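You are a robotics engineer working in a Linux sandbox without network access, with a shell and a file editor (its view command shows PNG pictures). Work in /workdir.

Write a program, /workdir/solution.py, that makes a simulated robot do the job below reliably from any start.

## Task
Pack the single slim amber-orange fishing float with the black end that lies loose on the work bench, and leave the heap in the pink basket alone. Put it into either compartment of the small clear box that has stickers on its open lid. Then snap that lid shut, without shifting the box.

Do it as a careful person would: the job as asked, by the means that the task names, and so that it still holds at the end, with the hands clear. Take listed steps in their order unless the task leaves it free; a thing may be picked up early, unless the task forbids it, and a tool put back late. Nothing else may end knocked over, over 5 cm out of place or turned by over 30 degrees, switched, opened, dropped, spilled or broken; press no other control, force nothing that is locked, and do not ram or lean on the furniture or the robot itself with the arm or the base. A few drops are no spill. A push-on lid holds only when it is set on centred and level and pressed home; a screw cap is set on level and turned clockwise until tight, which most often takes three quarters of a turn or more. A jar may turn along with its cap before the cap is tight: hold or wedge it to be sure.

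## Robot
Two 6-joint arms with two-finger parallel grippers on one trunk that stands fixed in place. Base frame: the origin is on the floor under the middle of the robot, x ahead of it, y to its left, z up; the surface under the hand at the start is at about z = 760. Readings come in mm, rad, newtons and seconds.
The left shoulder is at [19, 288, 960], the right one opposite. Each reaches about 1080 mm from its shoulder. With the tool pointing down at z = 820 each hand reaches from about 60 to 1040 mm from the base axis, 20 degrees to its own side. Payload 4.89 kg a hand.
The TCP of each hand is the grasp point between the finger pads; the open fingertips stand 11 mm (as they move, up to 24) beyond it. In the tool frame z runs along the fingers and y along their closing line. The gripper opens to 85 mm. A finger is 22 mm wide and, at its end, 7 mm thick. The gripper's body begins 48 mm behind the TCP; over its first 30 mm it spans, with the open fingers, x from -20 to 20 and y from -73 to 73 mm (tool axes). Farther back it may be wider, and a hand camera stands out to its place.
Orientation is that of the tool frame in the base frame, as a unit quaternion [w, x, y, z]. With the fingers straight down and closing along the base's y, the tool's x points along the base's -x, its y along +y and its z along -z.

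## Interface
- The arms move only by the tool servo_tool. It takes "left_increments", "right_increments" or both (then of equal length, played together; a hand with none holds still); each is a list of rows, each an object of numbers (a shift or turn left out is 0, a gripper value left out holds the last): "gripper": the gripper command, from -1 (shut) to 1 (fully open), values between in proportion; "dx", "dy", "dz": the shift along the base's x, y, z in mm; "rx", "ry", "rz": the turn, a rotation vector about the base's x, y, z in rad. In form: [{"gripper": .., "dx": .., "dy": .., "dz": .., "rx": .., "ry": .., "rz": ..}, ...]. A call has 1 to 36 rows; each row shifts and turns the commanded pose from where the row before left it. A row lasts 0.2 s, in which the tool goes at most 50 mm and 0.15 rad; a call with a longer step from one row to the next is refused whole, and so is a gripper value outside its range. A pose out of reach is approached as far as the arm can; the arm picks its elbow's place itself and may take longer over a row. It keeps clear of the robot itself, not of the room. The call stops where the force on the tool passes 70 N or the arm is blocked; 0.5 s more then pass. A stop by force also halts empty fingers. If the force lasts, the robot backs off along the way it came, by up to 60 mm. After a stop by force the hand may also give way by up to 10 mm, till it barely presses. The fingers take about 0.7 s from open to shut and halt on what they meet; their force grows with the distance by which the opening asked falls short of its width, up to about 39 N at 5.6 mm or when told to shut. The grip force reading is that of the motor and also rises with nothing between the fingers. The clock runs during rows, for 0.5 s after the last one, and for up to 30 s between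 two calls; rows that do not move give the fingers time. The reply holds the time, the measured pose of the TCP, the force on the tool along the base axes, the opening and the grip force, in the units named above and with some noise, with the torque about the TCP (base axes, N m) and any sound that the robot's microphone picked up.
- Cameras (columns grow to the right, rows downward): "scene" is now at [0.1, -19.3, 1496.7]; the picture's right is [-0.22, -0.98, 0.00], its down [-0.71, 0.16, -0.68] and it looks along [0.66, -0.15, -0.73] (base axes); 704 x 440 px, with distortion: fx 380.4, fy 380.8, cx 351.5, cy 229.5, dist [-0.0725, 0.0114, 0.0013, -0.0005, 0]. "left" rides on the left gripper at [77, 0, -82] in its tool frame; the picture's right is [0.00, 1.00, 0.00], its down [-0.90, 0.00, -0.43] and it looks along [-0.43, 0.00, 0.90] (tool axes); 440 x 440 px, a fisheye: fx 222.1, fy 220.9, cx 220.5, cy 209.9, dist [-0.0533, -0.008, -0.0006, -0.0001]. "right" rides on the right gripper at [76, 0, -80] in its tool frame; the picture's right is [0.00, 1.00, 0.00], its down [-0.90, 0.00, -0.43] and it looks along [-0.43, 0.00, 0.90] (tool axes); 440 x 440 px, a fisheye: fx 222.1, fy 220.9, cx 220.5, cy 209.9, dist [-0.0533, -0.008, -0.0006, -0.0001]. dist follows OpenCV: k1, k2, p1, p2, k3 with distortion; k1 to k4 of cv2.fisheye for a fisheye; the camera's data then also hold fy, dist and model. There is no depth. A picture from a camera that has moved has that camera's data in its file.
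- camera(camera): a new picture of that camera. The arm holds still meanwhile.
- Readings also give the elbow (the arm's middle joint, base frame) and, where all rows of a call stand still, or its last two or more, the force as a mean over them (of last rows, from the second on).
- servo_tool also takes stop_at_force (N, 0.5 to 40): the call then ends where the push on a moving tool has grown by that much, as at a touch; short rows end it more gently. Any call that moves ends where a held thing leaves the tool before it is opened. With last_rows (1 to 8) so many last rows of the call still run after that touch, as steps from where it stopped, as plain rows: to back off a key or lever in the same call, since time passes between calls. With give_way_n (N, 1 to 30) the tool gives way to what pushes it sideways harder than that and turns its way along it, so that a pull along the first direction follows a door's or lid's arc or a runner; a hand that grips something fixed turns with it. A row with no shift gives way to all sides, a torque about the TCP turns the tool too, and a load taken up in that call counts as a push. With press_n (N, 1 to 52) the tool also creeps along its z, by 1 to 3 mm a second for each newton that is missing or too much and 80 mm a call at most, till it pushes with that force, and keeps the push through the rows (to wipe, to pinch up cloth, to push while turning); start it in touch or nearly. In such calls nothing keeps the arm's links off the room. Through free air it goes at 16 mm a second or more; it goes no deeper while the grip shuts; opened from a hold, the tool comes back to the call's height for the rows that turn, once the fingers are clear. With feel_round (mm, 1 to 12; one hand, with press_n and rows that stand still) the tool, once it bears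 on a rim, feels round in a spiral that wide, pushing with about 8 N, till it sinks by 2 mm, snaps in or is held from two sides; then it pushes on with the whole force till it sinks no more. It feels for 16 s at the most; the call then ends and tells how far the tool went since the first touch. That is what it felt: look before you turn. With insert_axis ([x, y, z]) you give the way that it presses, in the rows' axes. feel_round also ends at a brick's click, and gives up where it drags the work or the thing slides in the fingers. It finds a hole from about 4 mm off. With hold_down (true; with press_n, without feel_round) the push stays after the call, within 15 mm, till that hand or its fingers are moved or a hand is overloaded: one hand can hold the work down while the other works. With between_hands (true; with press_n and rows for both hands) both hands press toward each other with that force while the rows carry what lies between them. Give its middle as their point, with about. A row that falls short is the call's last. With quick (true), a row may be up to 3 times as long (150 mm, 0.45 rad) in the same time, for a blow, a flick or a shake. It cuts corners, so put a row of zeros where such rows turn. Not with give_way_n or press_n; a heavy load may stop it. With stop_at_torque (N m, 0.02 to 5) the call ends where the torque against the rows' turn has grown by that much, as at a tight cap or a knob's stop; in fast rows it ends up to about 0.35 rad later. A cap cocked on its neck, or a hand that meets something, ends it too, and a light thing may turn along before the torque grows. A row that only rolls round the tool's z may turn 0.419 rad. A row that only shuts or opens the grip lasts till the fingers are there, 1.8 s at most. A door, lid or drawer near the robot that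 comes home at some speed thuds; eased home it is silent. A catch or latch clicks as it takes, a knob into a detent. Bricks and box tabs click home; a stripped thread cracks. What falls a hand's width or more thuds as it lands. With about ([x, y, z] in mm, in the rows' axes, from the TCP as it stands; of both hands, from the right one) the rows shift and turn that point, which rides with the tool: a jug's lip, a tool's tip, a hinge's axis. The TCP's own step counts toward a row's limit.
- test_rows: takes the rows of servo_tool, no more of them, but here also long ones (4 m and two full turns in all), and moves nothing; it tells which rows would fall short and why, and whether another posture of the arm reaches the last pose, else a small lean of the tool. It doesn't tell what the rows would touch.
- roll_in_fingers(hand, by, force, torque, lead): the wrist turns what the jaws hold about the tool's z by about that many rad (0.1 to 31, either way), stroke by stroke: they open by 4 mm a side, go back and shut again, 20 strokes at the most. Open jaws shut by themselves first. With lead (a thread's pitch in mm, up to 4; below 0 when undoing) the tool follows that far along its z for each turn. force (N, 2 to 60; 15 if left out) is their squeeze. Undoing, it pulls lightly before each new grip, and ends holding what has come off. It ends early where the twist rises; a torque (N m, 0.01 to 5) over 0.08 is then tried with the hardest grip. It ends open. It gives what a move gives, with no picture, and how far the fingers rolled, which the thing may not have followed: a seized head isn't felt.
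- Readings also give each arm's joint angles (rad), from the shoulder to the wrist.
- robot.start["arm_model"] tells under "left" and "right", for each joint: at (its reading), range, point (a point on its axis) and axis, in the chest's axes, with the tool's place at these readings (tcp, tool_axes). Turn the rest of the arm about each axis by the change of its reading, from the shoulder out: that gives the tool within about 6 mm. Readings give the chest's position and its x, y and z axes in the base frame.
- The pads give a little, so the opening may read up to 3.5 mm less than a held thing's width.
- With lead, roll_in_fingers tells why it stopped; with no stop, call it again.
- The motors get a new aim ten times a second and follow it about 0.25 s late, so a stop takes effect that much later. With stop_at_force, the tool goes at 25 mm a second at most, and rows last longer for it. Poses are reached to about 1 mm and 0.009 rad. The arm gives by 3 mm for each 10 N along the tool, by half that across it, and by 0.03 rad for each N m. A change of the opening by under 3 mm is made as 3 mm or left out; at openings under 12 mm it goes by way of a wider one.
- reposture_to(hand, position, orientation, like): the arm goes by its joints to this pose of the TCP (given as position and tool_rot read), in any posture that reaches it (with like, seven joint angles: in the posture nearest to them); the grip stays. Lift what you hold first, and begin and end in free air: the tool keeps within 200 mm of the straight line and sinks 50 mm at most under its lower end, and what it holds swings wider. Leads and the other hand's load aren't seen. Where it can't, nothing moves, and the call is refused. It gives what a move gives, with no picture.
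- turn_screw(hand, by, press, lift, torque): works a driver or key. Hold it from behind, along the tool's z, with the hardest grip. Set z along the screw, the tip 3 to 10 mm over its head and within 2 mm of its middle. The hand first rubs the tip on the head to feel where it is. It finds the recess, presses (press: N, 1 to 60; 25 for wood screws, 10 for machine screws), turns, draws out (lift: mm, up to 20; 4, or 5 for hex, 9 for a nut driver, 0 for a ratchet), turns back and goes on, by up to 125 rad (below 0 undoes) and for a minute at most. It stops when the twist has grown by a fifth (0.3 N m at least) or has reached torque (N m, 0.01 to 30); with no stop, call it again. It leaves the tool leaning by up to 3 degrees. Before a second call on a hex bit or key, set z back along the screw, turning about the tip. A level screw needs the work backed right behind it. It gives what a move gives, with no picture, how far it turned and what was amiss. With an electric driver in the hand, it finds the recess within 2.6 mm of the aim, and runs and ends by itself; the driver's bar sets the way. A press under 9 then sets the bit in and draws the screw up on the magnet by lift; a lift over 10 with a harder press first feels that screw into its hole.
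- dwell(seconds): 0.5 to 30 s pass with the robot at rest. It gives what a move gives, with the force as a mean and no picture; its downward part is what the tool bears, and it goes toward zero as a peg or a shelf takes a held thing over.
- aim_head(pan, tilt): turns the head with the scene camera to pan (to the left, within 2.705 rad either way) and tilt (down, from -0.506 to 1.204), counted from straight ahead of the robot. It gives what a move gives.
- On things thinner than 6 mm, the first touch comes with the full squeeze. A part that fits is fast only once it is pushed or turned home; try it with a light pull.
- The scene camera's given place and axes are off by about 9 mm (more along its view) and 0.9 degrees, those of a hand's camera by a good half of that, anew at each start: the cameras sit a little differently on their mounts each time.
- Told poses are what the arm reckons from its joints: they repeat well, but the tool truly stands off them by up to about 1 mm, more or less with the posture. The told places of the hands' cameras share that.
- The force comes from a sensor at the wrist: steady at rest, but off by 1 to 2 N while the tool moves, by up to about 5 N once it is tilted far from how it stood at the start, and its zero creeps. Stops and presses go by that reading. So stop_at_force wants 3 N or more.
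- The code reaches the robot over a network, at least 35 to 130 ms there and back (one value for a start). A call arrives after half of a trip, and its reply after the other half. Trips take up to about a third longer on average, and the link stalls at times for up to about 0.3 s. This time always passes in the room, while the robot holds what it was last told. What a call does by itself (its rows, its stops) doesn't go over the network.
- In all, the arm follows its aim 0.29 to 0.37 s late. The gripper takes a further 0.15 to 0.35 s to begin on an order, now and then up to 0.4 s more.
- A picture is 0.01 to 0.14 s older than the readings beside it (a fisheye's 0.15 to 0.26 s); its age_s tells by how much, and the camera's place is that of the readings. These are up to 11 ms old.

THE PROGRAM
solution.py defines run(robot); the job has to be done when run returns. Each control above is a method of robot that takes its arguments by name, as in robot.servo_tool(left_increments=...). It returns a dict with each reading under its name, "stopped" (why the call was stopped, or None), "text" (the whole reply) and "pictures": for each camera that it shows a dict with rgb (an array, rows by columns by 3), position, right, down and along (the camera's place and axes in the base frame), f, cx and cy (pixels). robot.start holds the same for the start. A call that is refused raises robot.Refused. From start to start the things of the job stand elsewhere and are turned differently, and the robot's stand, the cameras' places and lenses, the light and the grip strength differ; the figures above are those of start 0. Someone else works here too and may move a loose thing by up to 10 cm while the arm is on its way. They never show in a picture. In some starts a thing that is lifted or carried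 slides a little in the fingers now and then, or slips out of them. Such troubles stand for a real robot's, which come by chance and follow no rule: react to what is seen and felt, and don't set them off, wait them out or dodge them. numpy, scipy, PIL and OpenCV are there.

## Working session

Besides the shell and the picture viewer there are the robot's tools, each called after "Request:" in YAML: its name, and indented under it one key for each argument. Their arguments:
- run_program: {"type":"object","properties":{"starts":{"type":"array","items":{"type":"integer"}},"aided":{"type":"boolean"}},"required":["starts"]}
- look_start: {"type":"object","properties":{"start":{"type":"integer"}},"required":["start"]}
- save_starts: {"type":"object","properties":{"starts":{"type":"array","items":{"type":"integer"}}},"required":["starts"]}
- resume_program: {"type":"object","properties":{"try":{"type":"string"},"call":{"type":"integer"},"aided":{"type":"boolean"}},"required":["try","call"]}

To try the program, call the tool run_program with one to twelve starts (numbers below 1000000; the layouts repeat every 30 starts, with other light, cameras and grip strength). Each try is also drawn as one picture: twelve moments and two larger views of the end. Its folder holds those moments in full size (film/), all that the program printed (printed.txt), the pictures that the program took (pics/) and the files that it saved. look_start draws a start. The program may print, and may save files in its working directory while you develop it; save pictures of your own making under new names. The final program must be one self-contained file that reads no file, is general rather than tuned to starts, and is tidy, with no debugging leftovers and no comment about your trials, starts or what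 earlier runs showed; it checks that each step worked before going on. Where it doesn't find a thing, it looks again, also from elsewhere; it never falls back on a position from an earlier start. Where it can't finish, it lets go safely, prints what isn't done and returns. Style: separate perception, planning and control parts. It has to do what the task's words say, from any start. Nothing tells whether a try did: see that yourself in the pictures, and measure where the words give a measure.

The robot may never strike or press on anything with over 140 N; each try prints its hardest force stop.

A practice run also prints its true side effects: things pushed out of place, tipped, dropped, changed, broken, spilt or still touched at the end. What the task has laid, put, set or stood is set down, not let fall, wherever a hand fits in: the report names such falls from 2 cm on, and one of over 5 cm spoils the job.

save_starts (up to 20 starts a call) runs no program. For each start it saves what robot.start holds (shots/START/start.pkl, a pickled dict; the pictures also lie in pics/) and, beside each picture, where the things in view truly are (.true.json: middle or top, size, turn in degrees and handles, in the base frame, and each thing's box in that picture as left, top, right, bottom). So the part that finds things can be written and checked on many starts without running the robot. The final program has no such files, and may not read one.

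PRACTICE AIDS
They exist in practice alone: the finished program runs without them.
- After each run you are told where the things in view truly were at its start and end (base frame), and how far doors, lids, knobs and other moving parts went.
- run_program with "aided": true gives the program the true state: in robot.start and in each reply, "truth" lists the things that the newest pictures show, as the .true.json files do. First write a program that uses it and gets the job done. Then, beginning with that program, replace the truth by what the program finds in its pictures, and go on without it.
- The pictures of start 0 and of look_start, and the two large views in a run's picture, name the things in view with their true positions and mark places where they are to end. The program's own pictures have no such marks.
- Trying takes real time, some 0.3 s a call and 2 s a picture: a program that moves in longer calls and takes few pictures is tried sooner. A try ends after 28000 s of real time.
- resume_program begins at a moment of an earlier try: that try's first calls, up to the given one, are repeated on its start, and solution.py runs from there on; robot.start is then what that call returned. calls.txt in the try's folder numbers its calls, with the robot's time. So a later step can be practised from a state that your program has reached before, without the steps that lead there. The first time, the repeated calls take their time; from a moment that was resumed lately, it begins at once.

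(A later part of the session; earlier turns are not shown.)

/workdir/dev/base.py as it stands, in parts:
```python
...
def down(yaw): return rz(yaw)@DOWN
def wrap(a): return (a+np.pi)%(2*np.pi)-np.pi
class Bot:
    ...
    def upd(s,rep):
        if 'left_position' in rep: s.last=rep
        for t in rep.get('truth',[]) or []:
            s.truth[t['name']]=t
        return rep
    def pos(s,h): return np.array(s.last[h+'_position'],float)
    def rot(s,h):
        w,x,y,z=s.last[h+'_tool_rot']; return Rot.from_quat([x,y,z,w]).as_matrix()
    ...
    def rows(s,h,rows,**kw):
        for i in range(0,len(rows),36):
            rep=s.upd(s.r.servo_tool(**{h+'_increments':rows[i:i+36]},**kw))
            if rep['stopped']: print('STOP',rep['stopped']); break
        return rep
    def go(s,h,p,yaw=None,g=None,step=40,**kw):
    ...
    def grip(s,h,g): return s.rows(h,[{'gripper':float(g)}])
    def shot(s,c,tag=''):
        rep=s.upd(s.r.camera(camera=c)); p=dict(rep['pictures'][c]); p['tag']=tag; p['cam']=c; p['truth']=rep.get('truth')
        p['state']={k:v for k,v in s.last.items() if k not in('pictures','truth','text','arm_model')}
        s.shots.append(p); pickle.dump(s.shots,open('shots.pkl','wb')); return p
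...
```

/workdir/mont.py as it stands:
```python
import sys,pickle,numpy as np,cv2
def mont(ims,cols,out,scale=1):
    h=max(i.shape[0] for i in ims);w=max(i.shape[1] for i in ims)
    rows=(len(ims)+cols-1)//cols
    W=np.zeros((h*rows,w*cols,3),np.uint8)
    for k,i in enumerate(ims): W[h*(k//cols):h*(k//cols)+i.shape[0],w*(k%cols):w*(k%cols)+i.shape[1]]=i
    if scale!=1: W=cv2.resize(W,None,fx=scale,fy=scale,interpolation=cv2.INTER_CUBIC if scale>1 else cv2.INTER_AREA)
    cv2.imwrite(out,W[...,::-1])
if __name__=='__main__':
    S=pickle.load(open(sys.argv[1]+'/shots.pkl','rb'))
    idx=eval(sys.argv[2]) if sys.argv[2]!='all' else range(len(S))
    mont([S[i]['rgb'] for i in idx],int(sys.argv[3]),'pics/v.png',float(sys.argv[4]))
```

Request:
run_program:
  starts: [16]
  aided: true

```text
start 16: the program ran to its end; ended at 59 s after 62 calls; force stops 0; side effects: box left tipped; box left on the floor; box left was pushed out of place; picture: runs/003_start16/film.png
truly, at the start (base frame, mm): amber float middle [608.0, -22.0, 765.0], turned -97.0 degrees; labelled sorting box middle [484.0, 98.0, 775.0], turned -85.0 degrees; labelled sorting box lid middle [558.0, 104.0, 827.0], turned to 120.1 degrees (shut 0.0, open 182.0); wooden float middle [790.0, -34.0, 819.0], turned 90.0 degrees; pink float middle [853.0, -62.0, 815.0], turned 39.0 degrees; wooden float middle [852.0, -37.0, 822.0], turned 54.0 degrees; lime barrel float middle [859.0, -108.0, 817.0], turned 79.0 degrees; wooden float middle [868.0, -73.0, 822.0], turned 36.0 degrees; small lime float middle [878.0, -82.0, 829.0], turned 64.0 degrees; pink float middle [869.0, -22.0, 819.0], turned -50.0 degrees; wooden float middle [878.0, -52.0, 823.0], turned -85.0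 degrees; pink basket middle [889.0, -61.0, 842.0], turned -86.0 degrees; wooden float middle [867.0, -2.0, 818.0], turned 149.0 degrees; wooden float middle [886.0, -133.0, 818.0], turned 53.0 degrees; orange float middle [886.0, -118.0, 813.0], turned 27.0 degrees; small lime float middle [874.0, 22.0, 819.0], turned 79.0 degrees
truly, at the end (base frame, mm): labelled sorting box middle [309.0, 89.0, 46.0], turned -92.0 degrees; labelled sorting box lid middle [229.0, 91.0, 60.0], turned to 92.2 degrees (shut 0.0, open 182.0); small lime float middle [793.0, 12.0, 817.0], turned 72.0 degrees; wooden float middle [790.0, -34.0, 819.0], turned 90.0 degrees; mobile phone middle [686.0, -506.0, 764.0], turned -84.0 degrees; small lime float middle [874.0, 22.0, 819.0], turned 79.0 degrees; pink float middle [869.0, -22.0, 819.0], turned -50.0 degrees; wooden float middle [867.0, -2.0, 818.0], turned 149.0 degrees; small lime float middle [892.0, 24.0, 821.0], turned -32.0 degrees; wooden float middle [868.0, -73.0, 822.0], turned 36.0 degrees; wooden float middle [878.0, -52.0, 823.0], turned -85.0 degrees
truly, parts that move: labelled sorting box lid turns from 0 (shut) to 182 (open) degrees: 120.1 at the start, 92.2 to 121.3 on the way, 92.2 at the end
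0, 90.0, 775.0] -85.0 []
(-48, 46) t 41.8 [482.1, 98.0, 859.6] yaw 0.088 F [0.4, 0.2, 0.9] gap 0.0 19.3 q [0.4, 0.298, 0.0, 2.014, 2.314, 1.576, 0.487] []
    lid 116.6 [[468.0, 97.0, 876.0]] box [384.0, 89.0, 775.0] -85.0 []
(-58, 33) t 43.6 [472.0, 96.4, 846.8] yaw 0.088 F [0.3, 0.0, 0.5] gap 0.0 20.2 q [0.408, 0.309, 0.0, 2.04, 2.344, 1.573, 0.496] []
    lid 121.3 [[192.0, 92.0, 399.0]] box [325.0, 89.0, 403.0] -91.0 []
(-66, 20) t 45.2 [463.7, 96.6, 834.0] yaw 0.088 F [0.1, -0.2, 0.6] gap 0.0 20.3 q [0.41, 0.318, 0.0, 2.075, 2.391, 1.566, 0.497] [('heard', 'thud')]
    lid 103.0 [[189.0, 92.0, 35.0]] box [314.0, 90.0, 44.0] -91.0 ['heard: thud']
(-70, 12) t 46.6 [460.1, 96.5, 826.0] yaw 0.088 F [0.1, 0.2, 0.8] gap 0.0 19.9 q [0.415, 0.328, 0.0, 2.094, 2.428, 1.569, 0.503] []
    lid 101.7 [[189.0, 92.0, 35.0]] box [314.0, 90.0, 44.0] -91.0 []
press t 48.0 [460.0, 96.2, 823.3] yaw 0.088 F [0.0, -0.2, 0.5] gap 0.0 20.5 q [0.419, 0.335, 0.0, 2.091, 2.428, 1.576, 0.506] []
    lid 100.3 [[189.0, 92.0, 35.0]] box [313.0, 90.0, 45.0] -91.0 []
press t 49.4 [460.1, 96.2, 820.1] yaw 0.086 F [0.2, 0.0, 1.1] gap 0.0 19.6 q [0.415, 0.342, 0.0, 2.093, 2.435, 1.569, 0.503] []
    lid 98.8 [[190.0, 92.0, 35.0]] box [312.0, 90.0, 45.0] -91.0 []
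press t 50.8 [460.1, 96.2, 817.5] yaw 0.086 F [-0.3, -0.1, 1.0] gap 0.0 19.9 q [0.415, 0.347, 0.0, 2.094, 2.442, 1.569, 0.503] []
    lid 97.0 [[190.0, 92.0, 35.0]] box [311.0, 90.0, 45.0] -91.0 []
press t 52.2 [459.9, 96.2, 814.2] yaw 0.086 F [0.1, 0.2, 0.7] gap 0.0 19.8 q [0.415, 0.354, 0.0, 2.098, 2.45, 1.569, 0.503] []
    lid 95.9 [[190.0, 92.0, 35.0]] box [310.0, 90.0, 45.0] -91.0 []
press t 53.6 [460.5, 96.4, 811.7] yaw 0.088 F [-0.1, 0.0, 0.7] gap 0.0 20.0 q [0.419, 0.361, 0.0, 2.098, 2.461, 1.576, 0.506] []
    lid 94.8 [[190.0, 92.0, 35.0]] box [310.0, 90.0, 46.0] -91.0 []
press t 55.0 [460.8, 96.3, 808.3] yaw 0.088 F [0.4, 0.3, 0.9] gap 0.0 20.7 q [0.419, 0.368, 0.0, 2.1, 2.468, 1.576, 0.506] []
    lid 94.1 [[190.0, 92.0, 35.0]] box [310.0, 90.0, 46.0] -91.0 []
press t 56.4 [460.9, 96.5, 805.4] yaw 0.088 F [-0.2, 0.2, 0.6] gap 0.0 20.1 q [0.414, 0.374, 0.0, 2.101, 2.471, 1.564, 0.499] []
    lid 93.5 [[190.0, 92.0, 35.0]] box [309.0, 89.0, 46.0] -91.0 []
press t 57.8 [460.5, 96.4, 802.8] yaw 0.088 F [-0.1, 0.2, 0.9] gap 0.0 19.6 q [0.415, 0.379, 0.0, 2.108, 2.491, 1.569, 0.503] []
    lid 92.8 [[190.0, 92.0, 35.0]] box [309.0, 89.0, 46.0] -91.0 []
    lid 92.3 [[190.0, 92.0, 35.0]] box [309.0, 89.0, 46.0] -92.0 []
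```

```bash
cd /workdir; head -24 runs/003_start16/printed.txt | sed 's/ q \[[^]]*\]//'; python3 mont.py runs/003_start16 "range(0,8)" 4 1.0
```

```text
STOP stopped in row 9 (left hand): the force on the tool changed by as much as was asked; the commanded pose now lies on the row's line, as far along as the tool got
touch t 10.2 [608.3, -22.2, 783.6] yaw 1.45 F [-0.2, 0.1, 1.4] gap 34.5 0.2 []
grip t 12.4 [608.4, -22.4, 785.3] yaw 1.445 F [0.1, 0.3, 0.7] gap 9.2 26.2 []
STOP stopped in row 6 (left hand): the force on the tool changed by as much as was asked; the commanded pose now lies on the row's line, as far along as the tool got
floor t 20.7 [481.5, 66.6, 788.4] yaw 0.088 F [0.3, 0.1, 1.8] gap 9.2 26.9 []
open t 23.0 [481.5, 66.5, 789.2] yaw 0.088 F [0.2, 0.0, 0.9] gap 21.2 0.1 []
 t 27.3 [605.0, 108.3, 876.1] yaw 0.088 F [0.0, -0.1, 0.7] gap 0.0 20.2 []
    lid 120.1 [[579.0, 106.0, 868.0]] box [484.0, 98.0, 775.0] -85.0 []
(62, 62) t 28.9 [591.0, 107.7, 875.6] yaw 0.088 F [0.1, 0.3, 0.3] gap 0.0 20.4 []
    lid 120.0 [[577.0, 106.0, 869.0]] box [483.0, 98.0, 775.0] -85.0 []
(52, 64) t 30.3 [581.6, 106.2, 878.4] yaw 0.088 F [0.6, -0.1, 0.5] gap 0.0 17.0 []
    lid 119.6 [[567.0, 105.0, 869.0]] box [474.0, 97.0, 775.0] -85.0 []
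(40, 68) t 31.9 [569.7, 106.0, 881.8] yaw 0.088 F [0.6, -0.3, 0.2] gap 0.0 19.9 []
    lid 119.2 [[556.0, 104.0, 869.0]] box [463.0, 96.0, 775.0] -85.0 []
(25, 72) t 33.4 [554.8, 103.3, 886.2] yaw 0.088 F [0.3, 0.2, 0.2] gap 0.0 19.8 []
    lid 118.6 [[541.0, 102.0, 870.0]] box [449.0, 94.0, 775.0] -85.0 []
(10, 74) t 35.0 [539.9, 102.7, 888.1] yaw 0.086 F [0.4, 0.0, 0.0] gap 0.0 19.5 []
    lid 117.9 [[526.0, 102.0, 870.0]] box [435.0, 93.0, 775.0] -85.0 []
(-5, 72) t 36.6 [524.2, 101.7, 886.0] yaw 0.088 F [0.7, 0.0, 0.4] gap 0.0 20.0 []
    lid 117.5 [[510.0, 100.0, 871.0]] box [420.0, 92.0, 775.0] -85.0 []
(-20, 67) t 38.2 [509.9, 100.2, 881.0] yaw 0.088 F [0.3, -0.3, 0.4] gap 0.0 17.2 []
    lid 117.2 [[496.0, 99.0, 871.0]] box [406.0, 91.0, 775.0] -85.0 []
(-35, 58) t 40.0 [495.0, 99.5, 872.7] yaw 0.088 F [0.5, 0.0, 1.1] gap 0.0 16.8 []
    lid 116.9 [[481.0, 98.0, 871.0]] box [391.0, 90.0, 775.0] -85.0 []
```

View /workdir/pics/v.png

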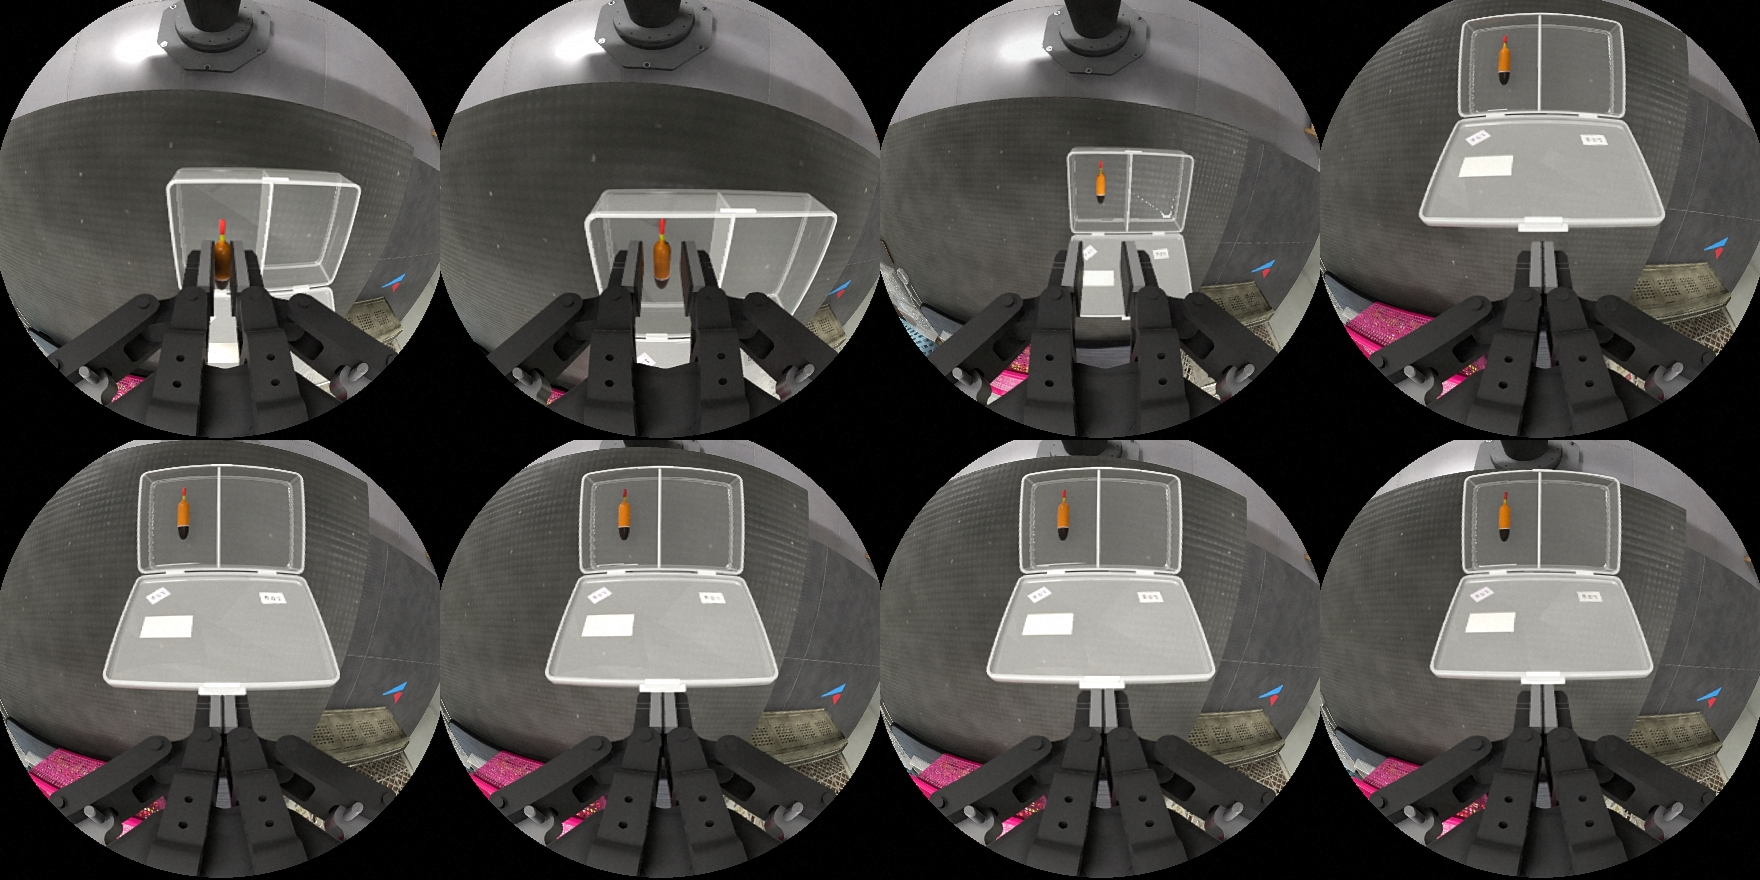

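```bash
cd /workdir; head -24 runs/003_start16/calls.txt | tr '\n' ';'; cat >> dev/base.py <<'E'
    def path(s,h,poses,g=None,**kw):
        p=s.pos(h);R=s.rot(h);rows=[]
        for q,Q in poses:
            v=Rot.from_matrix(Q@R.T).as_rotvec(); d=np.array(q)-p
            n=int(max(1,np.ceil(np.linalg.norm(d)/kw.get('step',40)),np.ceil(np.linalg.norm(v)/0.14)))
            for i in range(n):
                row=dict(dx=d[0]/n,dy=d[1]/n,dz=d[2]/n,rx=v[0]/n,ry=v[1]/n,rz=v[2]/n)
                if g is not None: row['gripper']=g
                rows.append({k:float(x) for k,x in row.items()})
            p=np.array(q,float);R=Q
        kw.pop('step',None)
        return s.rows(h,rows,**kw)
    def mean(s,h,t=1.5):
        rep=s.upd(s.r.dwell(seconds=t)); return rep.get(h+'_mean force',rep[h+'_contact_force']),rep[h+'_torque']
def G(mm): return mm/42.5-1
E
cat > dev/p3.py <<'E'
def run(robot):
    b=Bot(robot); h='left'
    b.shot('scene'); b.shot(h)
    B=b.truth['labelled sorting box']
    bc=np.array(B['centre']);by=np.radians(B['yaw'])
    ey=np.array([-np.sin(by),np.cos(by),0]);ex=np.array([np.cos(by),np.sin(by),0]);ez=np.array([0,0,1.])
    piv=bc+ey*46; piv[2]=790
    def T(tag):
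        p=b.shot(h,tag)
        l=b.truth['labelled sorting box lid'];B=b.truth['labelled sorting box']
        print(tag,'lid',l['now'],l['handles'],'box',B['centre'],B['yaw'],B['tilt'],b.last.get('heard'),'gap',b.last[h+'_finger_gap'],b.pos(h),b.mean(h))
    def pose(th,r,n=3,x=0):
        th=np.radians(th); u=-ey*np.cos(th)+ez*np.sin(th); nn=ey*np.sin(th)+ez*np.cos(th)
        z=-u; xx=ex; y=np.cross(z,xx)
        return piv+u*(r+24)+nn*n+ex*x, np.c_[xx,y,z]
    X=-35
    b.go(h,b.pos(h)+[0,0,30],wrap(by+np.pi),g=G(30))
    b.path(h,[pose(120,115,x=X)]); T('above')
    b.path(h,[pose(120,68,x=X)],step=10); T('around')
    b.grip(h,G(15)); T('15')
    b.grip(h,-1); T('pinched')
    for t0 in range(120,45,-15):
        b.path(h,[pose(t,68,x=X) for t in np.arange(t0-3,t0-15.1,-3)]); T(str(t0-15))
    b.grip(h,G(25)); T('open')
    b.path(h,[pose(45,115,x=X)],step=10); T('out')
    def at(y,z): return piv+ey*y+[0,0,z+24]
    yawp=wrap(by+np.pi/2)
    b.path(h,[(at(-70,130),down(wrap(by+np.pi)))],g=-1)
    b.go(h,at(-45,90),yawp); T('top')
    for t in [45,38,30,22,15,8,4]:
        th=np.radians(t); r=78
        b.go(h,at(-r*np.cos(th)+6*np.sin(th)-11,r*np.sin(th)+6*np.cos(th)),step=4); T('push%d'%t)
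    for k in range(8):
        b.go(h,b.pos(h)+[0,0,-2],step=1); T('press')
        if b.last[h+'_contact_force'][2]>35: break
    b.go(h,at(0,100)); T('end')
E
cat dev/base.py dev/p3.py > solution.py
```

```text
1 3.1 s servo_tool;2 6.2 s servo_tool;3 7.8 s servo_tool;4 10.2 s servo_tool;5 11.1 s servo_tool;6 12.4 s servo_tool;7 14.0 s servo_tool;8 16.7 s servo_tool;9 18.0 s servo_tool;10 18.1 s camera;11 19.0 s servo_tool;12 20.7 s servo_tool;13 21.7 s servo_tool;14 23.0 s servo_tool;15 23.0 s camera;16 24.6 s servo_tool;17 24.6 s camera;18 26.1 s servo_tool;19 27.3 s servo_tool;20 27.3 s camera;21 28.9 s servo_tool;22 28.9 s camera;23 30.3 s servo_tool;24 30.3 s camera;
```

Request:
resume_program:
  try: "003_start16"
  call: 16
  aided: true

```text
start 16: the program ran to its end; ended at 131 s after 88 calls; force stops 0; side effects: none; picture: runs/004_start16/film.png
truly, at the start (base frame, mm): amber float middle [608.0, -22.0, 765.0], turned -97.0 degrees; labelled sorting box middle [484.0, 98.0, 775.0], turned -85.0 degrees; labelled sorting box lid middle [558.0, 104.0, 827.0], turned to 120.1 degrees (shut 0.0, open 182.0); wooden float middle [790.0, -34.0, 819.0], turned 90.0 degrees; pink float middle [853.0, -62.0, 815.0], turned 39.0 degrees; wooden float middle [852.0, -37.0, 822.0], turned 54.0 degrees; lime barrel float middle [859.0, -108.0, 817.0], turned 79.0 degrees; wooden float middle [868.0, -73.0, 822.0], turned 36.0 degrees; small lime float middle [878.0, -82.0, 829.0], turned 64.0 degrees; pink float middle [869.0, -22.0, 819.0], turned -50.0 degrees; wooden float middle [878.0, -52.0, 823.0], turned -85.0 degrees; pink basket middle [889.0, -61.0, 842.0], turned -86.0 degrees; wooden float middle [867.0, -2.0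, 818.0], turned 149.0 degrees; wooden float middle [886.0, -133.0, 818.0], turned 53.0 degrees; orange float middle [886.0, -118.0, 813.0], turned 27.0 degrees; small lime float middle [874.0, 22.0, 819.0], turned 79.0 degrees
truly, at the end (base frame, mm): amber float middle [482.0, 66.0, 768.0], turned -175.0 degrees; labelled sorting box middle [488.0, 98.0, 775.0], turned -85.0 degrees; labelled sorting box lid middle [488.0, 98.0, 796.0], turned to -0.0 degrees (shut 0.0, open 182.0); wooden float middle [790.0, -34.0, 819.0], turned 90.0 degrees; wooden float middle [796.0, -124.0, 821.0], turned -79.0 degrees; small lime float middle [874.0, 22.0, 819.0], turned 79.0 degrees; wooden float middle [867.0, -2.0, 818.0], turned 149.0 degrees; pink float middle [869.0, -22.0, 819.0], turned -50.0 degrees; small lime float middle [892.0, 24.0, 821.0], turned -32.0 degrees; wooden float middle [878.0, -52.0, 823.0], turned -85.0 degrees; wooden float middle [868.0, -73.0, 822.0], turned 36.0 degrees; pink basket middle [889.0, -61.0, 842.0], turned -86.0 degrees; small lime float middle [878.0, -82.0, 829.0], turned 64.0 degrees; red and navy float middle [907.0, 3.0, 814.0], turned -169.0 degrees; pink float middle [915.0, -7.0, 811.0], turned 33.0 degrees; small lime float middle [918.0, 37.0, 807.0], turned 173.0 degrees
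truly, parts that move: labelled sorting box lid turns from 0 (shut) to 182 (open) degrees: 120.1 at the start, -0 to 123.4 on the way, -0 at the end
 -0.12, -0.05])
top lid 45.5 [[465.0, 97.0, 858.0]] box [481.0, 98.0, 775.0] -85.0 0 None gap 0.0 [484.9  97.8 902.8] ([-0.42, 0.05, 1.02], [-0.05, -0.1, 0.0])
push45 lid 35.9 [[455.0, 96.0, 846.0]] box [482.0, 98.0, 775.0] -85.0 0 None gap 0.0 [467.1  97.3 872.9] ([0.02, 0.24, 0.54], [0.0, -0.02, 0.01])
push38 lid 31.1 [[451.0, 96.0, 840.0]] box [482.0, 98.0, 775.0] -85.0 0 None gap 0.0 [461.3  96.  867.1] ([0.21, 0.05, 0.73], [-0.01, 0.03, 0.01])
push30 lid 24.6 [[446.0, 95.0, 831.0]] box [482.0, 98.0, 775.0] -85.0 0 None gap 0.0 [454.4  95.5 858.4] ([0.08, -0.12, 0.53], [0.0, -0.01, 0.01])
push22 lid 17.8 [[442.0, 95.0, 821.0]] box [482.0, 98.0, 775.0] -85.0 0 None gap 0.0 [449.5  95.3 848.7] ([0.1, 0.06, 0.66], [-0.04, 0.0, 0.0])
push15 lid 12.0 [[439.0, 94.0, 812.0]] box [482.0, 98.0, 775.0] -85.0 0 None gap 0.0 [445.1  94.1 840. ] ([0.25, 0.26, 0.67], [-0.04, 0.02, 0.0])
push8 lid 6.0 [[437.0, 94.0, 802.0]] box [482.0, 98.0, 775.0] -85.0 0 None gap 0.0 [442.6  94.9 830.7] ([0.37, 0.07, 0.55], [-0.03, 0.06, 0.01])
push4 lid 2.8 [[437.0, 94.0, 797.0]] box [482.0, 98.0, 775.0] -85.0 0 None gap 0.0 [441.7  94.  826. ] ([0.01, 0.24, 1.04], [-0.05, 0.01, 0.0])
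press lid 2.4 [[436.0, 94.0, 797.0]] box [482.0, 98.0, 775.0] -85.0 0 None gap 0.0 [441.8  94.5 825. ] ([-0.61, 0.44, 5.27], [0.0, 0.02, -0.01])
press lid 2.2 [[437.0, 94.0, 796.0]] box [482.0, 98.0, 775.0] -85.0 0 None gap 0.0 [441.6  94.5 824.6] ([-1.47, 0.85, 8.18], [0.01, 0.06, 0.01])
press lid 1.9 [[437.0, 94.0, 796.0]] box [482.0, 98.0, 775.0] -85.0 0 None gap 0.0 [442.   94.5 824. ] ([-2.16, 1.39, 12.71], [0.05, 0.11, 0.0])
press lid 0.3 [[437.0, 94.0, 793.0]] box [483.0, 98.0, 775.0] -85.0 0 click gap 0.0 [441.7  94.  821.6] ([-2.17, 1.05, 10.97], [0.03, -0.01, 0.0])
press lid -0.0 [[437.0, 94.0, 793.0]] box [483.0, 98.0, 775.0] -85.0 0 None gap 0.0 [441.8  93.9 821.1] ([-2.46, 1.43, 14.17], [0.05, -0.03, 0.01])
press lid -0.0 [[437.0, 94.0, 793.0]] box [483.0, 98.0, 775.0] -85.0 0 None gap 0.0 [442.1  93.8 821.1] ([-3.67, 2.15, 19.18], [0.05, -0.03, 0.0])
press lid -0.0 [[437.0, 93.0, 793.0]] box [483.0, 98.0, 775.0] -85.0 0 None gap 0.0 [442.3  93.6 820.9] ([-2.12, 2.83, 23.83], [0.07, -0.05, 0.02])
press lid -0.0 [[438.0, 93.0, 793.0]] box [483.0, 97.0, 775.0] -85.0 0 None gap 0.0 [442.5  93.4 820.8] ([-3.36, 0.97, 28.76], [0.03, -0.05, 0.01])
end lid -0.0 [[442.0, 94.0, 793.0]] box [488.0, 98.0, 775.0] -85.0 0 None gap 0.0 [528.7 103.1 903.1] ([-0.46, -0.05, -0.02], [0.01, -0.06, -0.02])
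```

```bash
cd /workdir; head -14 runs/004_start16/printed.txt; python3 mont.py runs/004_start16 "[2,3,5,7,10,12,13,17,21,len(S)-1]" 5 0.9
```

```text
above lid 120.1 [[579.0, 106.0, 868.0]] box [484.0, 98.0, 775.0] -85.0 0 None gap 30.4 [598.5 143.6 909.8] ([0.51, -1.15, 1.37], [0.14, -0.07, -0.1])
around lid 120.1 [[579.0, 106.0, 868.0]] box [484.0, 98.0, 775.0] -85.0 0 None gap 30.4 [575.3 140.4 867.6] ([0.69, -1.21, 1.55], [0.16, -0.1, -0.08])
15 lid 120.1 [[579.0, 106.0, 868.0]] box [484.0, 98.0, 775.0] -85.0 0 None gap 15.2 [575.3 140.4 867.6] ([0.68, -1.21, 1.55], [0.18, -0.04, -0.09])
pinched lid 123.3 [[578.0, 106.0, 869.0]] box [481.0, 98.0, 776.0] -85.0 1 None gap 6.0 [575.3 140.4 867.5] ([0.7, -1.2, 1.54], [0.2, -0.07, -0.09])
105 lid 108.7 [[555.0, 105.0, 879.0]] box [480.0, 98.0, 776.0] -85.0 1 None gap 6.0 [553.  139.7 878.3] ([0.51, -0.4, 0.4], [0.08, 0.02, -0.03])
90 lid 93.2 [[532.0, 103.0, 883.0]] box [480.0, 99.0, 776.0] -85.0 1 None gap 6.0 [529.9 137.8 882.9] ([0.18, -0.2, 0.1], [0.04, 0.01, -0.01])
75 lid 76.8 [[508.0, 101.0, 880.0]] box [480.0, 98.0, 775.0] -85.0 0 None gap 6.0 [506.1 135.1 880.1] ([0.08, -0.11, 3.32], [0.04, -0.03, 0.0])
60 lid 61.4 [[485.0, 98.0, 872.0]] box [481.0, 98.0, 775.0] -85.0 0 None gap 6.0 [483.7 132.7 872.4] ([-0.69, 0.37, 4.8], [0.14, -0.16, -0.01])
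45 lid 44.1 [[465.0, 97.0, 858.0]] box [481.0, 98.0, 776.0] -85.0 1 None gap 6.0 [463.3 131.2 858. ] ([-1.03, 0.12, 6.75], [0.07, -0.43, -0.01])
open lid 45.5 [[465.0, 97.0, 858.0]] box [481.0, 98.0, 775.0] -85.0 0 None gap 24.8 [463.8 131.5 857.8] ([-0.95, 0.56, -0.24], [-0.09, -0.05, -0.05])
out lid 45.5 [[465.0, 97.0, 858.0]] box [481.0, 98.0, 775.0] -85.0 0 None gap 24.8 [430.9 128.4 887.3] ([-0.5, 0.42, -0.57], [-0.06, -0.12, -0.05])
top lid 45.5 [[465.0, 97.0, 858.0]] box [481.0, 98.0, 775.0] -85.0 0 None gap 0.0 [484.9  97.8 902.8] ([-0.42, 0.05, 1.02], [-0.05, -0.1, 0.0])
push45 lid 35.9 [[455.0, 96.0, 846.0]] box [482.0, 98.0, 775.0] -85.0 0 None gap 0.0 [467.1  97.3 872.9] ([0.02, 0.24, 0.54], [0.0, -0.02, 0.01])
push38 lid 31.1 [[451.0, 96.0, 840.0]] box [482.0, 98.0, 775.0] -85.0 0 None gap 0.0 [461.3  96.  867.1] ([0.21, 0.05, 0.73], [-0.01, 0.03, 0.01])
```

View /workdir/pics/v.png

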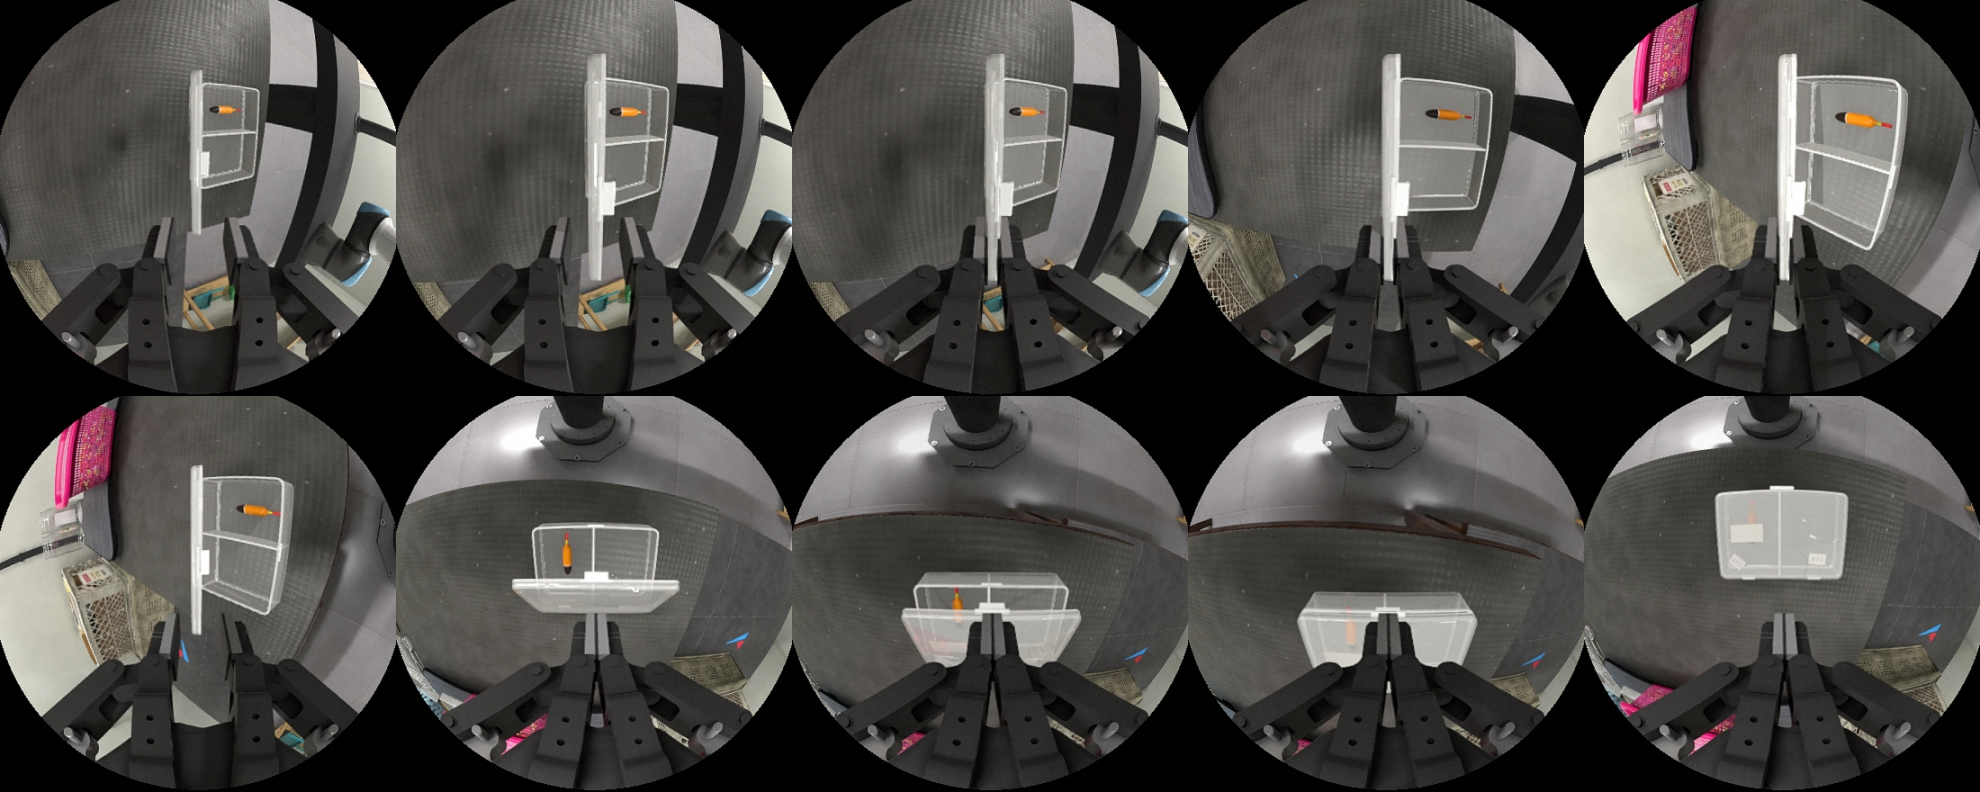

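```bash
cd /workdir; cat > dev/cam.py <<'E'
import numpy as np, cv2, pickle
def proj(p,X):
    M=np.array([p['right'],p['down'],p['along']]); c=(np.asarray(X,float)-p['position'])@M.T
    d=p['dist']
    if p['model']=='fisheye':
        r=np.hypot(c[...,0],c[...,1])+1e-9; t=np.arctan2(r,c[...,2]); t2=t*t
        s=t*(1+t2*(d[0]+t2*(d[1]+t2*(d[2]+t2*d[3]))))/r
        x=c[...,0]*s;y=c[...,1]*s
    else:
        a=c[...,0]/c[...,2];b=c[...,1]/c[...,2];r2=a*a+b*b;k=1+r2*(d[0]+r2*(d[1]+r2*d[4]))
        x=a*k+2*d[2]*a*b+d[3]*(r2+2*a*a);y=b*k+d[2]*(r2+2*b*b)+2*d[3]*a*b
    return np.stack([p['f']*x+p['cx'],p['fy']*y+p['cy']],-1)
def rect(p,O,U,V,ur,vr,res):
    u,v=np.meshgrid(np.arange(*ur,res),np.arange(*vr,res))
    uv=proj(p,O+u[...,None]*U+v[...,None]*V).astype(np.float32)
    return cv2.remap(p['rgb'],uv[...,0],uv[...,1],cv2.INTER_CUBIC)
E
cat > t1.py <<'E'
import sys; sys.path.insert(0,'dev')
from cam import *
from mont import mont
S3=pickle.load(open('runs/003_start16/shots.pkl','rb'));S4=pickle.load(open('runs/004_start16/shots.pkl','rb'))
by=np.radians(-85);ey=np.array([-np.sin(by),np.cos(by),0]);ex=np.array([np.cos(by),np.sin(by),0]);ez=np.array([0,0,1.])
c=np.array([484,98,790.]);piv=c+46*ey
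def grid(im,ur,vr,res):
    im=im.copy()
    for u in range(-70,71,10):
        x=int((u-ur[0])/res); cv2.line(im,(x,0),(x,8 if u else 20),(255,255,0),1)
    for v in range(-100,111,10):
        y=int((v-vr[0])/res); cv2.line(im,(0,y),(8 if v else 20,y),(255,255,0),1)
    return im
r=0.2
a=grid(rect(S3[3],c,-ex,ey,(-75,75),(-55,55),r),(-75,75),(-55,55),r)
th=np.radians(120.1);u=-ey*np.cos(th)+ez*np.sin(th); n=ey*np.sin(th)+ez*np.cos(th)
b=grid(rect(S3[3],piv+3*n,-ex,u,(-75,75),(-10,100),r),(-75,75),(-10,100),r)
d=grid(rect(S4[-1],c+[4,0,6],-ex,ey,(-75,75),(-55,55),r),(-75,75),(-55,55),r)
e=grid(rect(S4[3],piv+92*u,-ex,n,(-75,75),(-55,55),r),(-75,75),(-55,55),r)
mont([a,b,d,e],2,'pics/v.png')
E
python3 t1.py
```

```text
(no output)
```

View /workdir/pics/v.png

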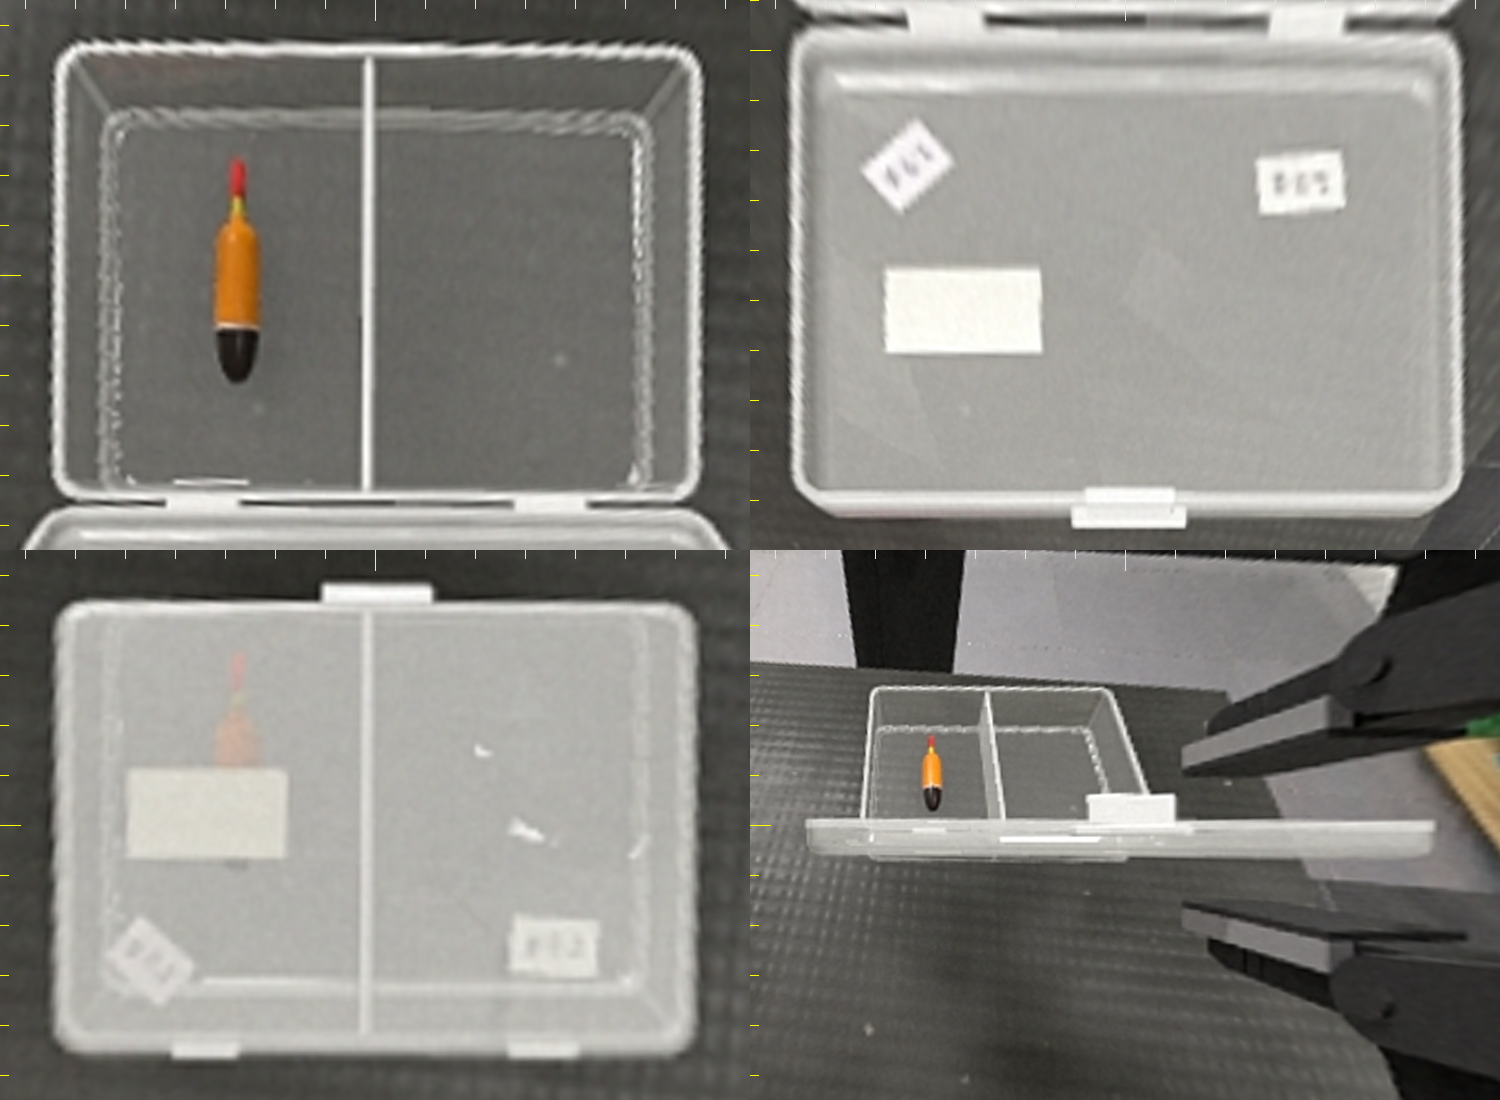

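```bash
cd /workdir; cat > dev/p4.py <<'E'
def run(robot):
    b=Bot(robot); h='left'
    b.shot('scene'); b.shot(h)
    B=b.truth['labelled sorting box']
    bc=np.array(B['centre']);by=np.radians(B['yaw'])
    ey=np.array([-np.sin(by),np.cos(by),0]);ex=np.array([np.cos(by),np.sin(by),0]);ez=np.array([0,0,1.])
    piv=bc+ey*46; piv[2]=790
    def T(tag):
        f=b.mean(h,0.6)[0];p=b.shot(h,tag)
        l=b.truth['labelled sorting box lid'];B=b.truth['labelled sorting box']
        print(tag,'lid',l['now'],l['pivot'],'box',B['centre'],B['yaw'],B['tilt'],b.last.get('heard'),'gap',b.last[h+'_finger_gap'],f)
    def pose(th,r,n=3,x=0,lean=0):
        th=np.radians(th); u=-ey*np.cos(th)+ez*np.sin(th); nn=ey*np.sin(th)+ez*np.cos(th)
        z=-u; xx=ex; y=np.cross(z,xx)
        R=Rot.from_rotvec(y*lean).as_matrix()@np.c_[xx,y,z]
        return piv+u*r+nn*n+ex*x-24*R[:,2], R
    X=-55
    b.go(h,b.pos(h)+[0,0,30],wrap(by+np.pi),g=G(30))
    rows=[{'dx':400.,'dy':0.},{'dx':300.},{'rz':3.},{'dx':-700.,'ry':1.5}]
    rep=robot.test_rows(left_increments=rows); print(rep)
    rep=robot.test_rows(left_increments=[{'dx':10.}]); print(rep)
    b.path(h,[pose(120,115,x=X)]); T('above')
    b.path(h,[pose(120,72,x=X)],step=10); T('around')
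    b.grip(h,G(15))
    b.grip(h,-1); T('pinched')
    for t0 in range(120,60,-30):
        b.path(h,[pose(t,72,x=X) for t in np.arange(t0-3,t0-30.1,-3)]); T(str(t0-30))
    b.grip(h,G(25)); T('open')
    b.path(h,[pose(60,115,x=X)],step=10); T('out')
    def at(y,z): return piv+ey*y+[0,0,z+24]
    yawp=wrap(by+np.pi/2)
    b.path(h,[(at(-50,130),down(wrap(by+np.pi)))],g=-1)
    b.go(h,at(-15,100),yawp); T('top')
    for t in [66,60,52,45,38,30,15]:
        th=np.radians(t); r=84
        b.go(h,at(-r*np.cos(th)+6*np.sin(th)+11,r*np.sin(th)+6*np.cos(th)),step=4); T('push%d'%t)
    rep=b.go(h,at(-78,0),step=2,stop_at_force=3); T('touch'); print(b.pos(h))
    rep=b.rows(h,[{'dz':0.}]*12,press_n=20); print(rep.get('heard'),rep['stopped'],b.pos(h),rep['time'],rep['text'].split('\n')[-2:]); T('pressed'); print(b.pos(h))
    b.go(h,b.pos(h)+[0,0,15]); T('up');print(b.pos(h))
    rep=b.go(h,at(-78,0),step=2,stop_at_force=3); T('touch'); print(b.pos(h))
    b.go(h,b.pos(h)+[0,0,15]); T('up')
    b.go(h,at(0,100)); T('end')
E
cat dev/base.py dev/p4.py > solution.py
```

```text
(no output)
```

Request:
resume_program:
  try: "003_start16"
  call: 16
  aided: true

```text
start 16: the program ran to its end; ended at 94 s after 70 calls; force stops 0; side effects: none; picture: runs/005_start16/film.png
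truly, at the start (base frame, mm): amber float middle [608.0, -22.0, 765.0], turned -97.0 degrees; labelled sorting box middle [484.0, 98.0, 775.0], turned -85.0 degrees; labelled sorting box lid middle [558.0, 104.0, 827.0], turned to 120.1 degrees (shut 0.0, open 182.0); wooden float middle [790.0, -34.0, 819.0], turned 90.0 degrees; pink float middle [853.0, -62.0, 815.0], turned 39.0 degrees; wooden float middle [852.0, -37.0, 822.0], turned 54.0 degrees; lime barrel float middle [859.0, -108.0, 817.0], turned 79.0 degrees; wooden float middle [868.0, -73.0, 822.0], turned 36.0 degrees; small lime float middle [878.0, -82.0, 829.0], turned 64.0 degrees; pink float middle [869.0, -22.0, 819.0], turned -50.0 degrees; wooden float middle [878.0, -52.0, 823.0], turned -85.0 degrees; pink basket middle [889.0, -61.0, 842.0], turned -86.0 degrees; wooden float middle [867.0, -2.0, 818.0], turned 149.0 degrees; wooden float middle [886.0, -133.0, 818.0], turned 53.0 degrees; orange float middle [886.0, -118.0, 813.0], turned 27.0 degrees; small lime float middle [874.0, 22.0, 819.0], turned 79.0 degrees
truly, at the end (base frame, mm): amber float middle [475.0, 66.0, 768.0], turned -176.0 degrees; labelled sorting box middle [482.0, 97.0, 775.0], turned -86.0 degrees; labelled sorting box lid middle [483.0, 97.0, 796.0], turned to -0.0 degrees (shut 0.0, open 182.0); wooden float middle [790.0, -34.0, 819.0], turned 90.0 degrees; wooden float middle [796.0, -124.0, 821.0], turned -79.0 degrees; small lime float middle [874.0, 22.0, 819.0], turned 79.0 degrees; wooden float middle [867.0, -2.0, 818.0], turned 149.0 degrees; pink float middle [869.0, -22.0, 819.0], turned -50.0 degrees; small lime float middle [892.0, 24.0, 821.0], turned -32.0 degrees; wooden float middle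 [878.0, -52.0, 823.0], turned -85.0 degrees; wooden float middle [868.0, -73.0, 822.0], turned 36.0 degrees; pink basket middle [889.0, -61.0, 842.0], turned -86.0 degrees; small lime float middle [878.0, -82.0, 829.0], turned 64.0 degrees; red and navy float middle [907.0, 3.0, 814.0], turned -169.0 degrees; pink float middle [915.0, -7.0, 811.0], turned 33.0 degrees; small lime float middle [918.0, 37.0, 807.0], turned 173.0 degrees
truly, parts that move: labelled sorting box lid turns from 0 (shut) to 182 (open) degrees: 120.1 at the start, -0 to 120.1 on the way, -0 at the end
0] -85.0 0 None gap 30.4 [0.58, -1.52, 1.65]
pinched lid 120.0 [529.0, 102.0, 791.0] box [484.0, 98.0, 775.0] -85.0 0 None gap 6.4 [0.57, -1.58, 1.63]
90 lid 90.2 [528.0, 101.0, 791.0] box [483.0, 98.0, 776.0] -85.0 1 None gap 6.4 [0.3, -0.23, -0.15]
60 lid 60.1 [528.0, 101.0, 790.0] box [482.0, 97.0, 775.0] -86.0 0 None gap 6.4 [-0.62, 0.57, 0.9]
open lid 60.1 [528.0, 101.0, 790.0] box [482.0, 97.0, 775.0] -86.0 0 None gap 24.8 [-0.35, 0.52, 0.06]
out lid 60.1 [528.0, 101.0, 790.0] box [482.0, 97.0, 775.0] -86.0 0 None gap 24.8 [-0.48, 0.88, -0.47]
top lid 60.1 [528.0, 101.0, 790.0] box [482.0, 97.0, 775.0] -86.0 0 None gap 0.0 [-0.26, -0.02, 0.63]
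push66 lid 60.1 [528.0, 101.0, 790.0] box [482.0, 97.0, 775.0] -86.0 0 None gap 0.0 [-0.03, -0.05, 0.64]
push60 lid 60.1 [528.0, 101.0, 790.0] box [482.0, 97.0, 775.0] -86.0 0 None gap 0.0 [0.4, -0.01, 0.25]
push52 lid 51.7 [528.0, 101.0, 790.0] box [482.0, 97.0, 775.0] -86.0 0 None gap 0.0 [0.53, -0.01, 0.78]
push45 lid 45.1 [528.0, 101.0, 790.0] box [482.0, 97.0, 775.0] -86.0 0 None gap 0.0 [0.32, 0.13, 0.46]
push38 lid 37.8 [528.0, 101.0, 790.0] box [482.0, 97.0, 775.0] -86.0 0 None gap 0.0 [0.06, -0.04, 0.82]
push30 lid 29.6 [528.0, 101.0, 790.0] box [482.0, 97.0, 775.0] -86.0 0 None gap 0.0 [0.04, -0.09, 0.79]
push15 lid 14.4 [528.0, 101.0, 790.0] box [482.0, 97.0, 775.0] -86.0 0 None gap 0.0 [-0.19, 0.03, 0.75]
STOP stopped in row 12 (left hand): the force on the tool changed by as much as was asked; the commanded pose now lies on the row's line, as far along as the tool got
touch lid 2.6 [528.0, 101.0, 790.0] box [482.0, 97.0, 775.0] -86.0 0 None gap 0.0 [-0.34, -0.34, 1.36]
[455.7  95.9 825.2]
click None [455.9  95.6 820.9] 83.0 ['head pan, tilt: [0.058, 1.058]', 'heard: click']
pressed lid -0.0 [528.0, 100.0, 790.0] box [482.0, 97.0, 775.0] -86.0 0 None gap 0.0 [-5.32, 2.78, 21.35]
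[456.   95.6 820.9]
up lid -0.0 [528.0, 100.0, 790.0] box [482.0, 97.0, 775.0] -86.0 0 None gap 0.0 [0.02, -0.07, -0.21]
[455.8  95.6 828.5]
STOP stopped in row 6 (left hand): the force on the tool changed by as much as was asked; the commanded pose now lies on the row's line, as far along as the tool got
touch lid -0.0 [528.0, 100.0, 790.0] box [482.0, 97.0, 775.0] -86.0 0 None gap 0.0 [-0.23, -0.07, 0.86]
[453.9  95.6 821.4]
up lid -0.0 [528.0, 100.0, 790.0] box [482.0, 97.0, 775.0] -86.0 0 None gap 0.0 [0.06, -0.09, 0.23]
end lid -0.0 [528.0, 100.0, 790.0] box [482.0, 97.0, 775.0] -86.0 0 None gap 0.0 [-0.42, 0.27, 0.06]
```

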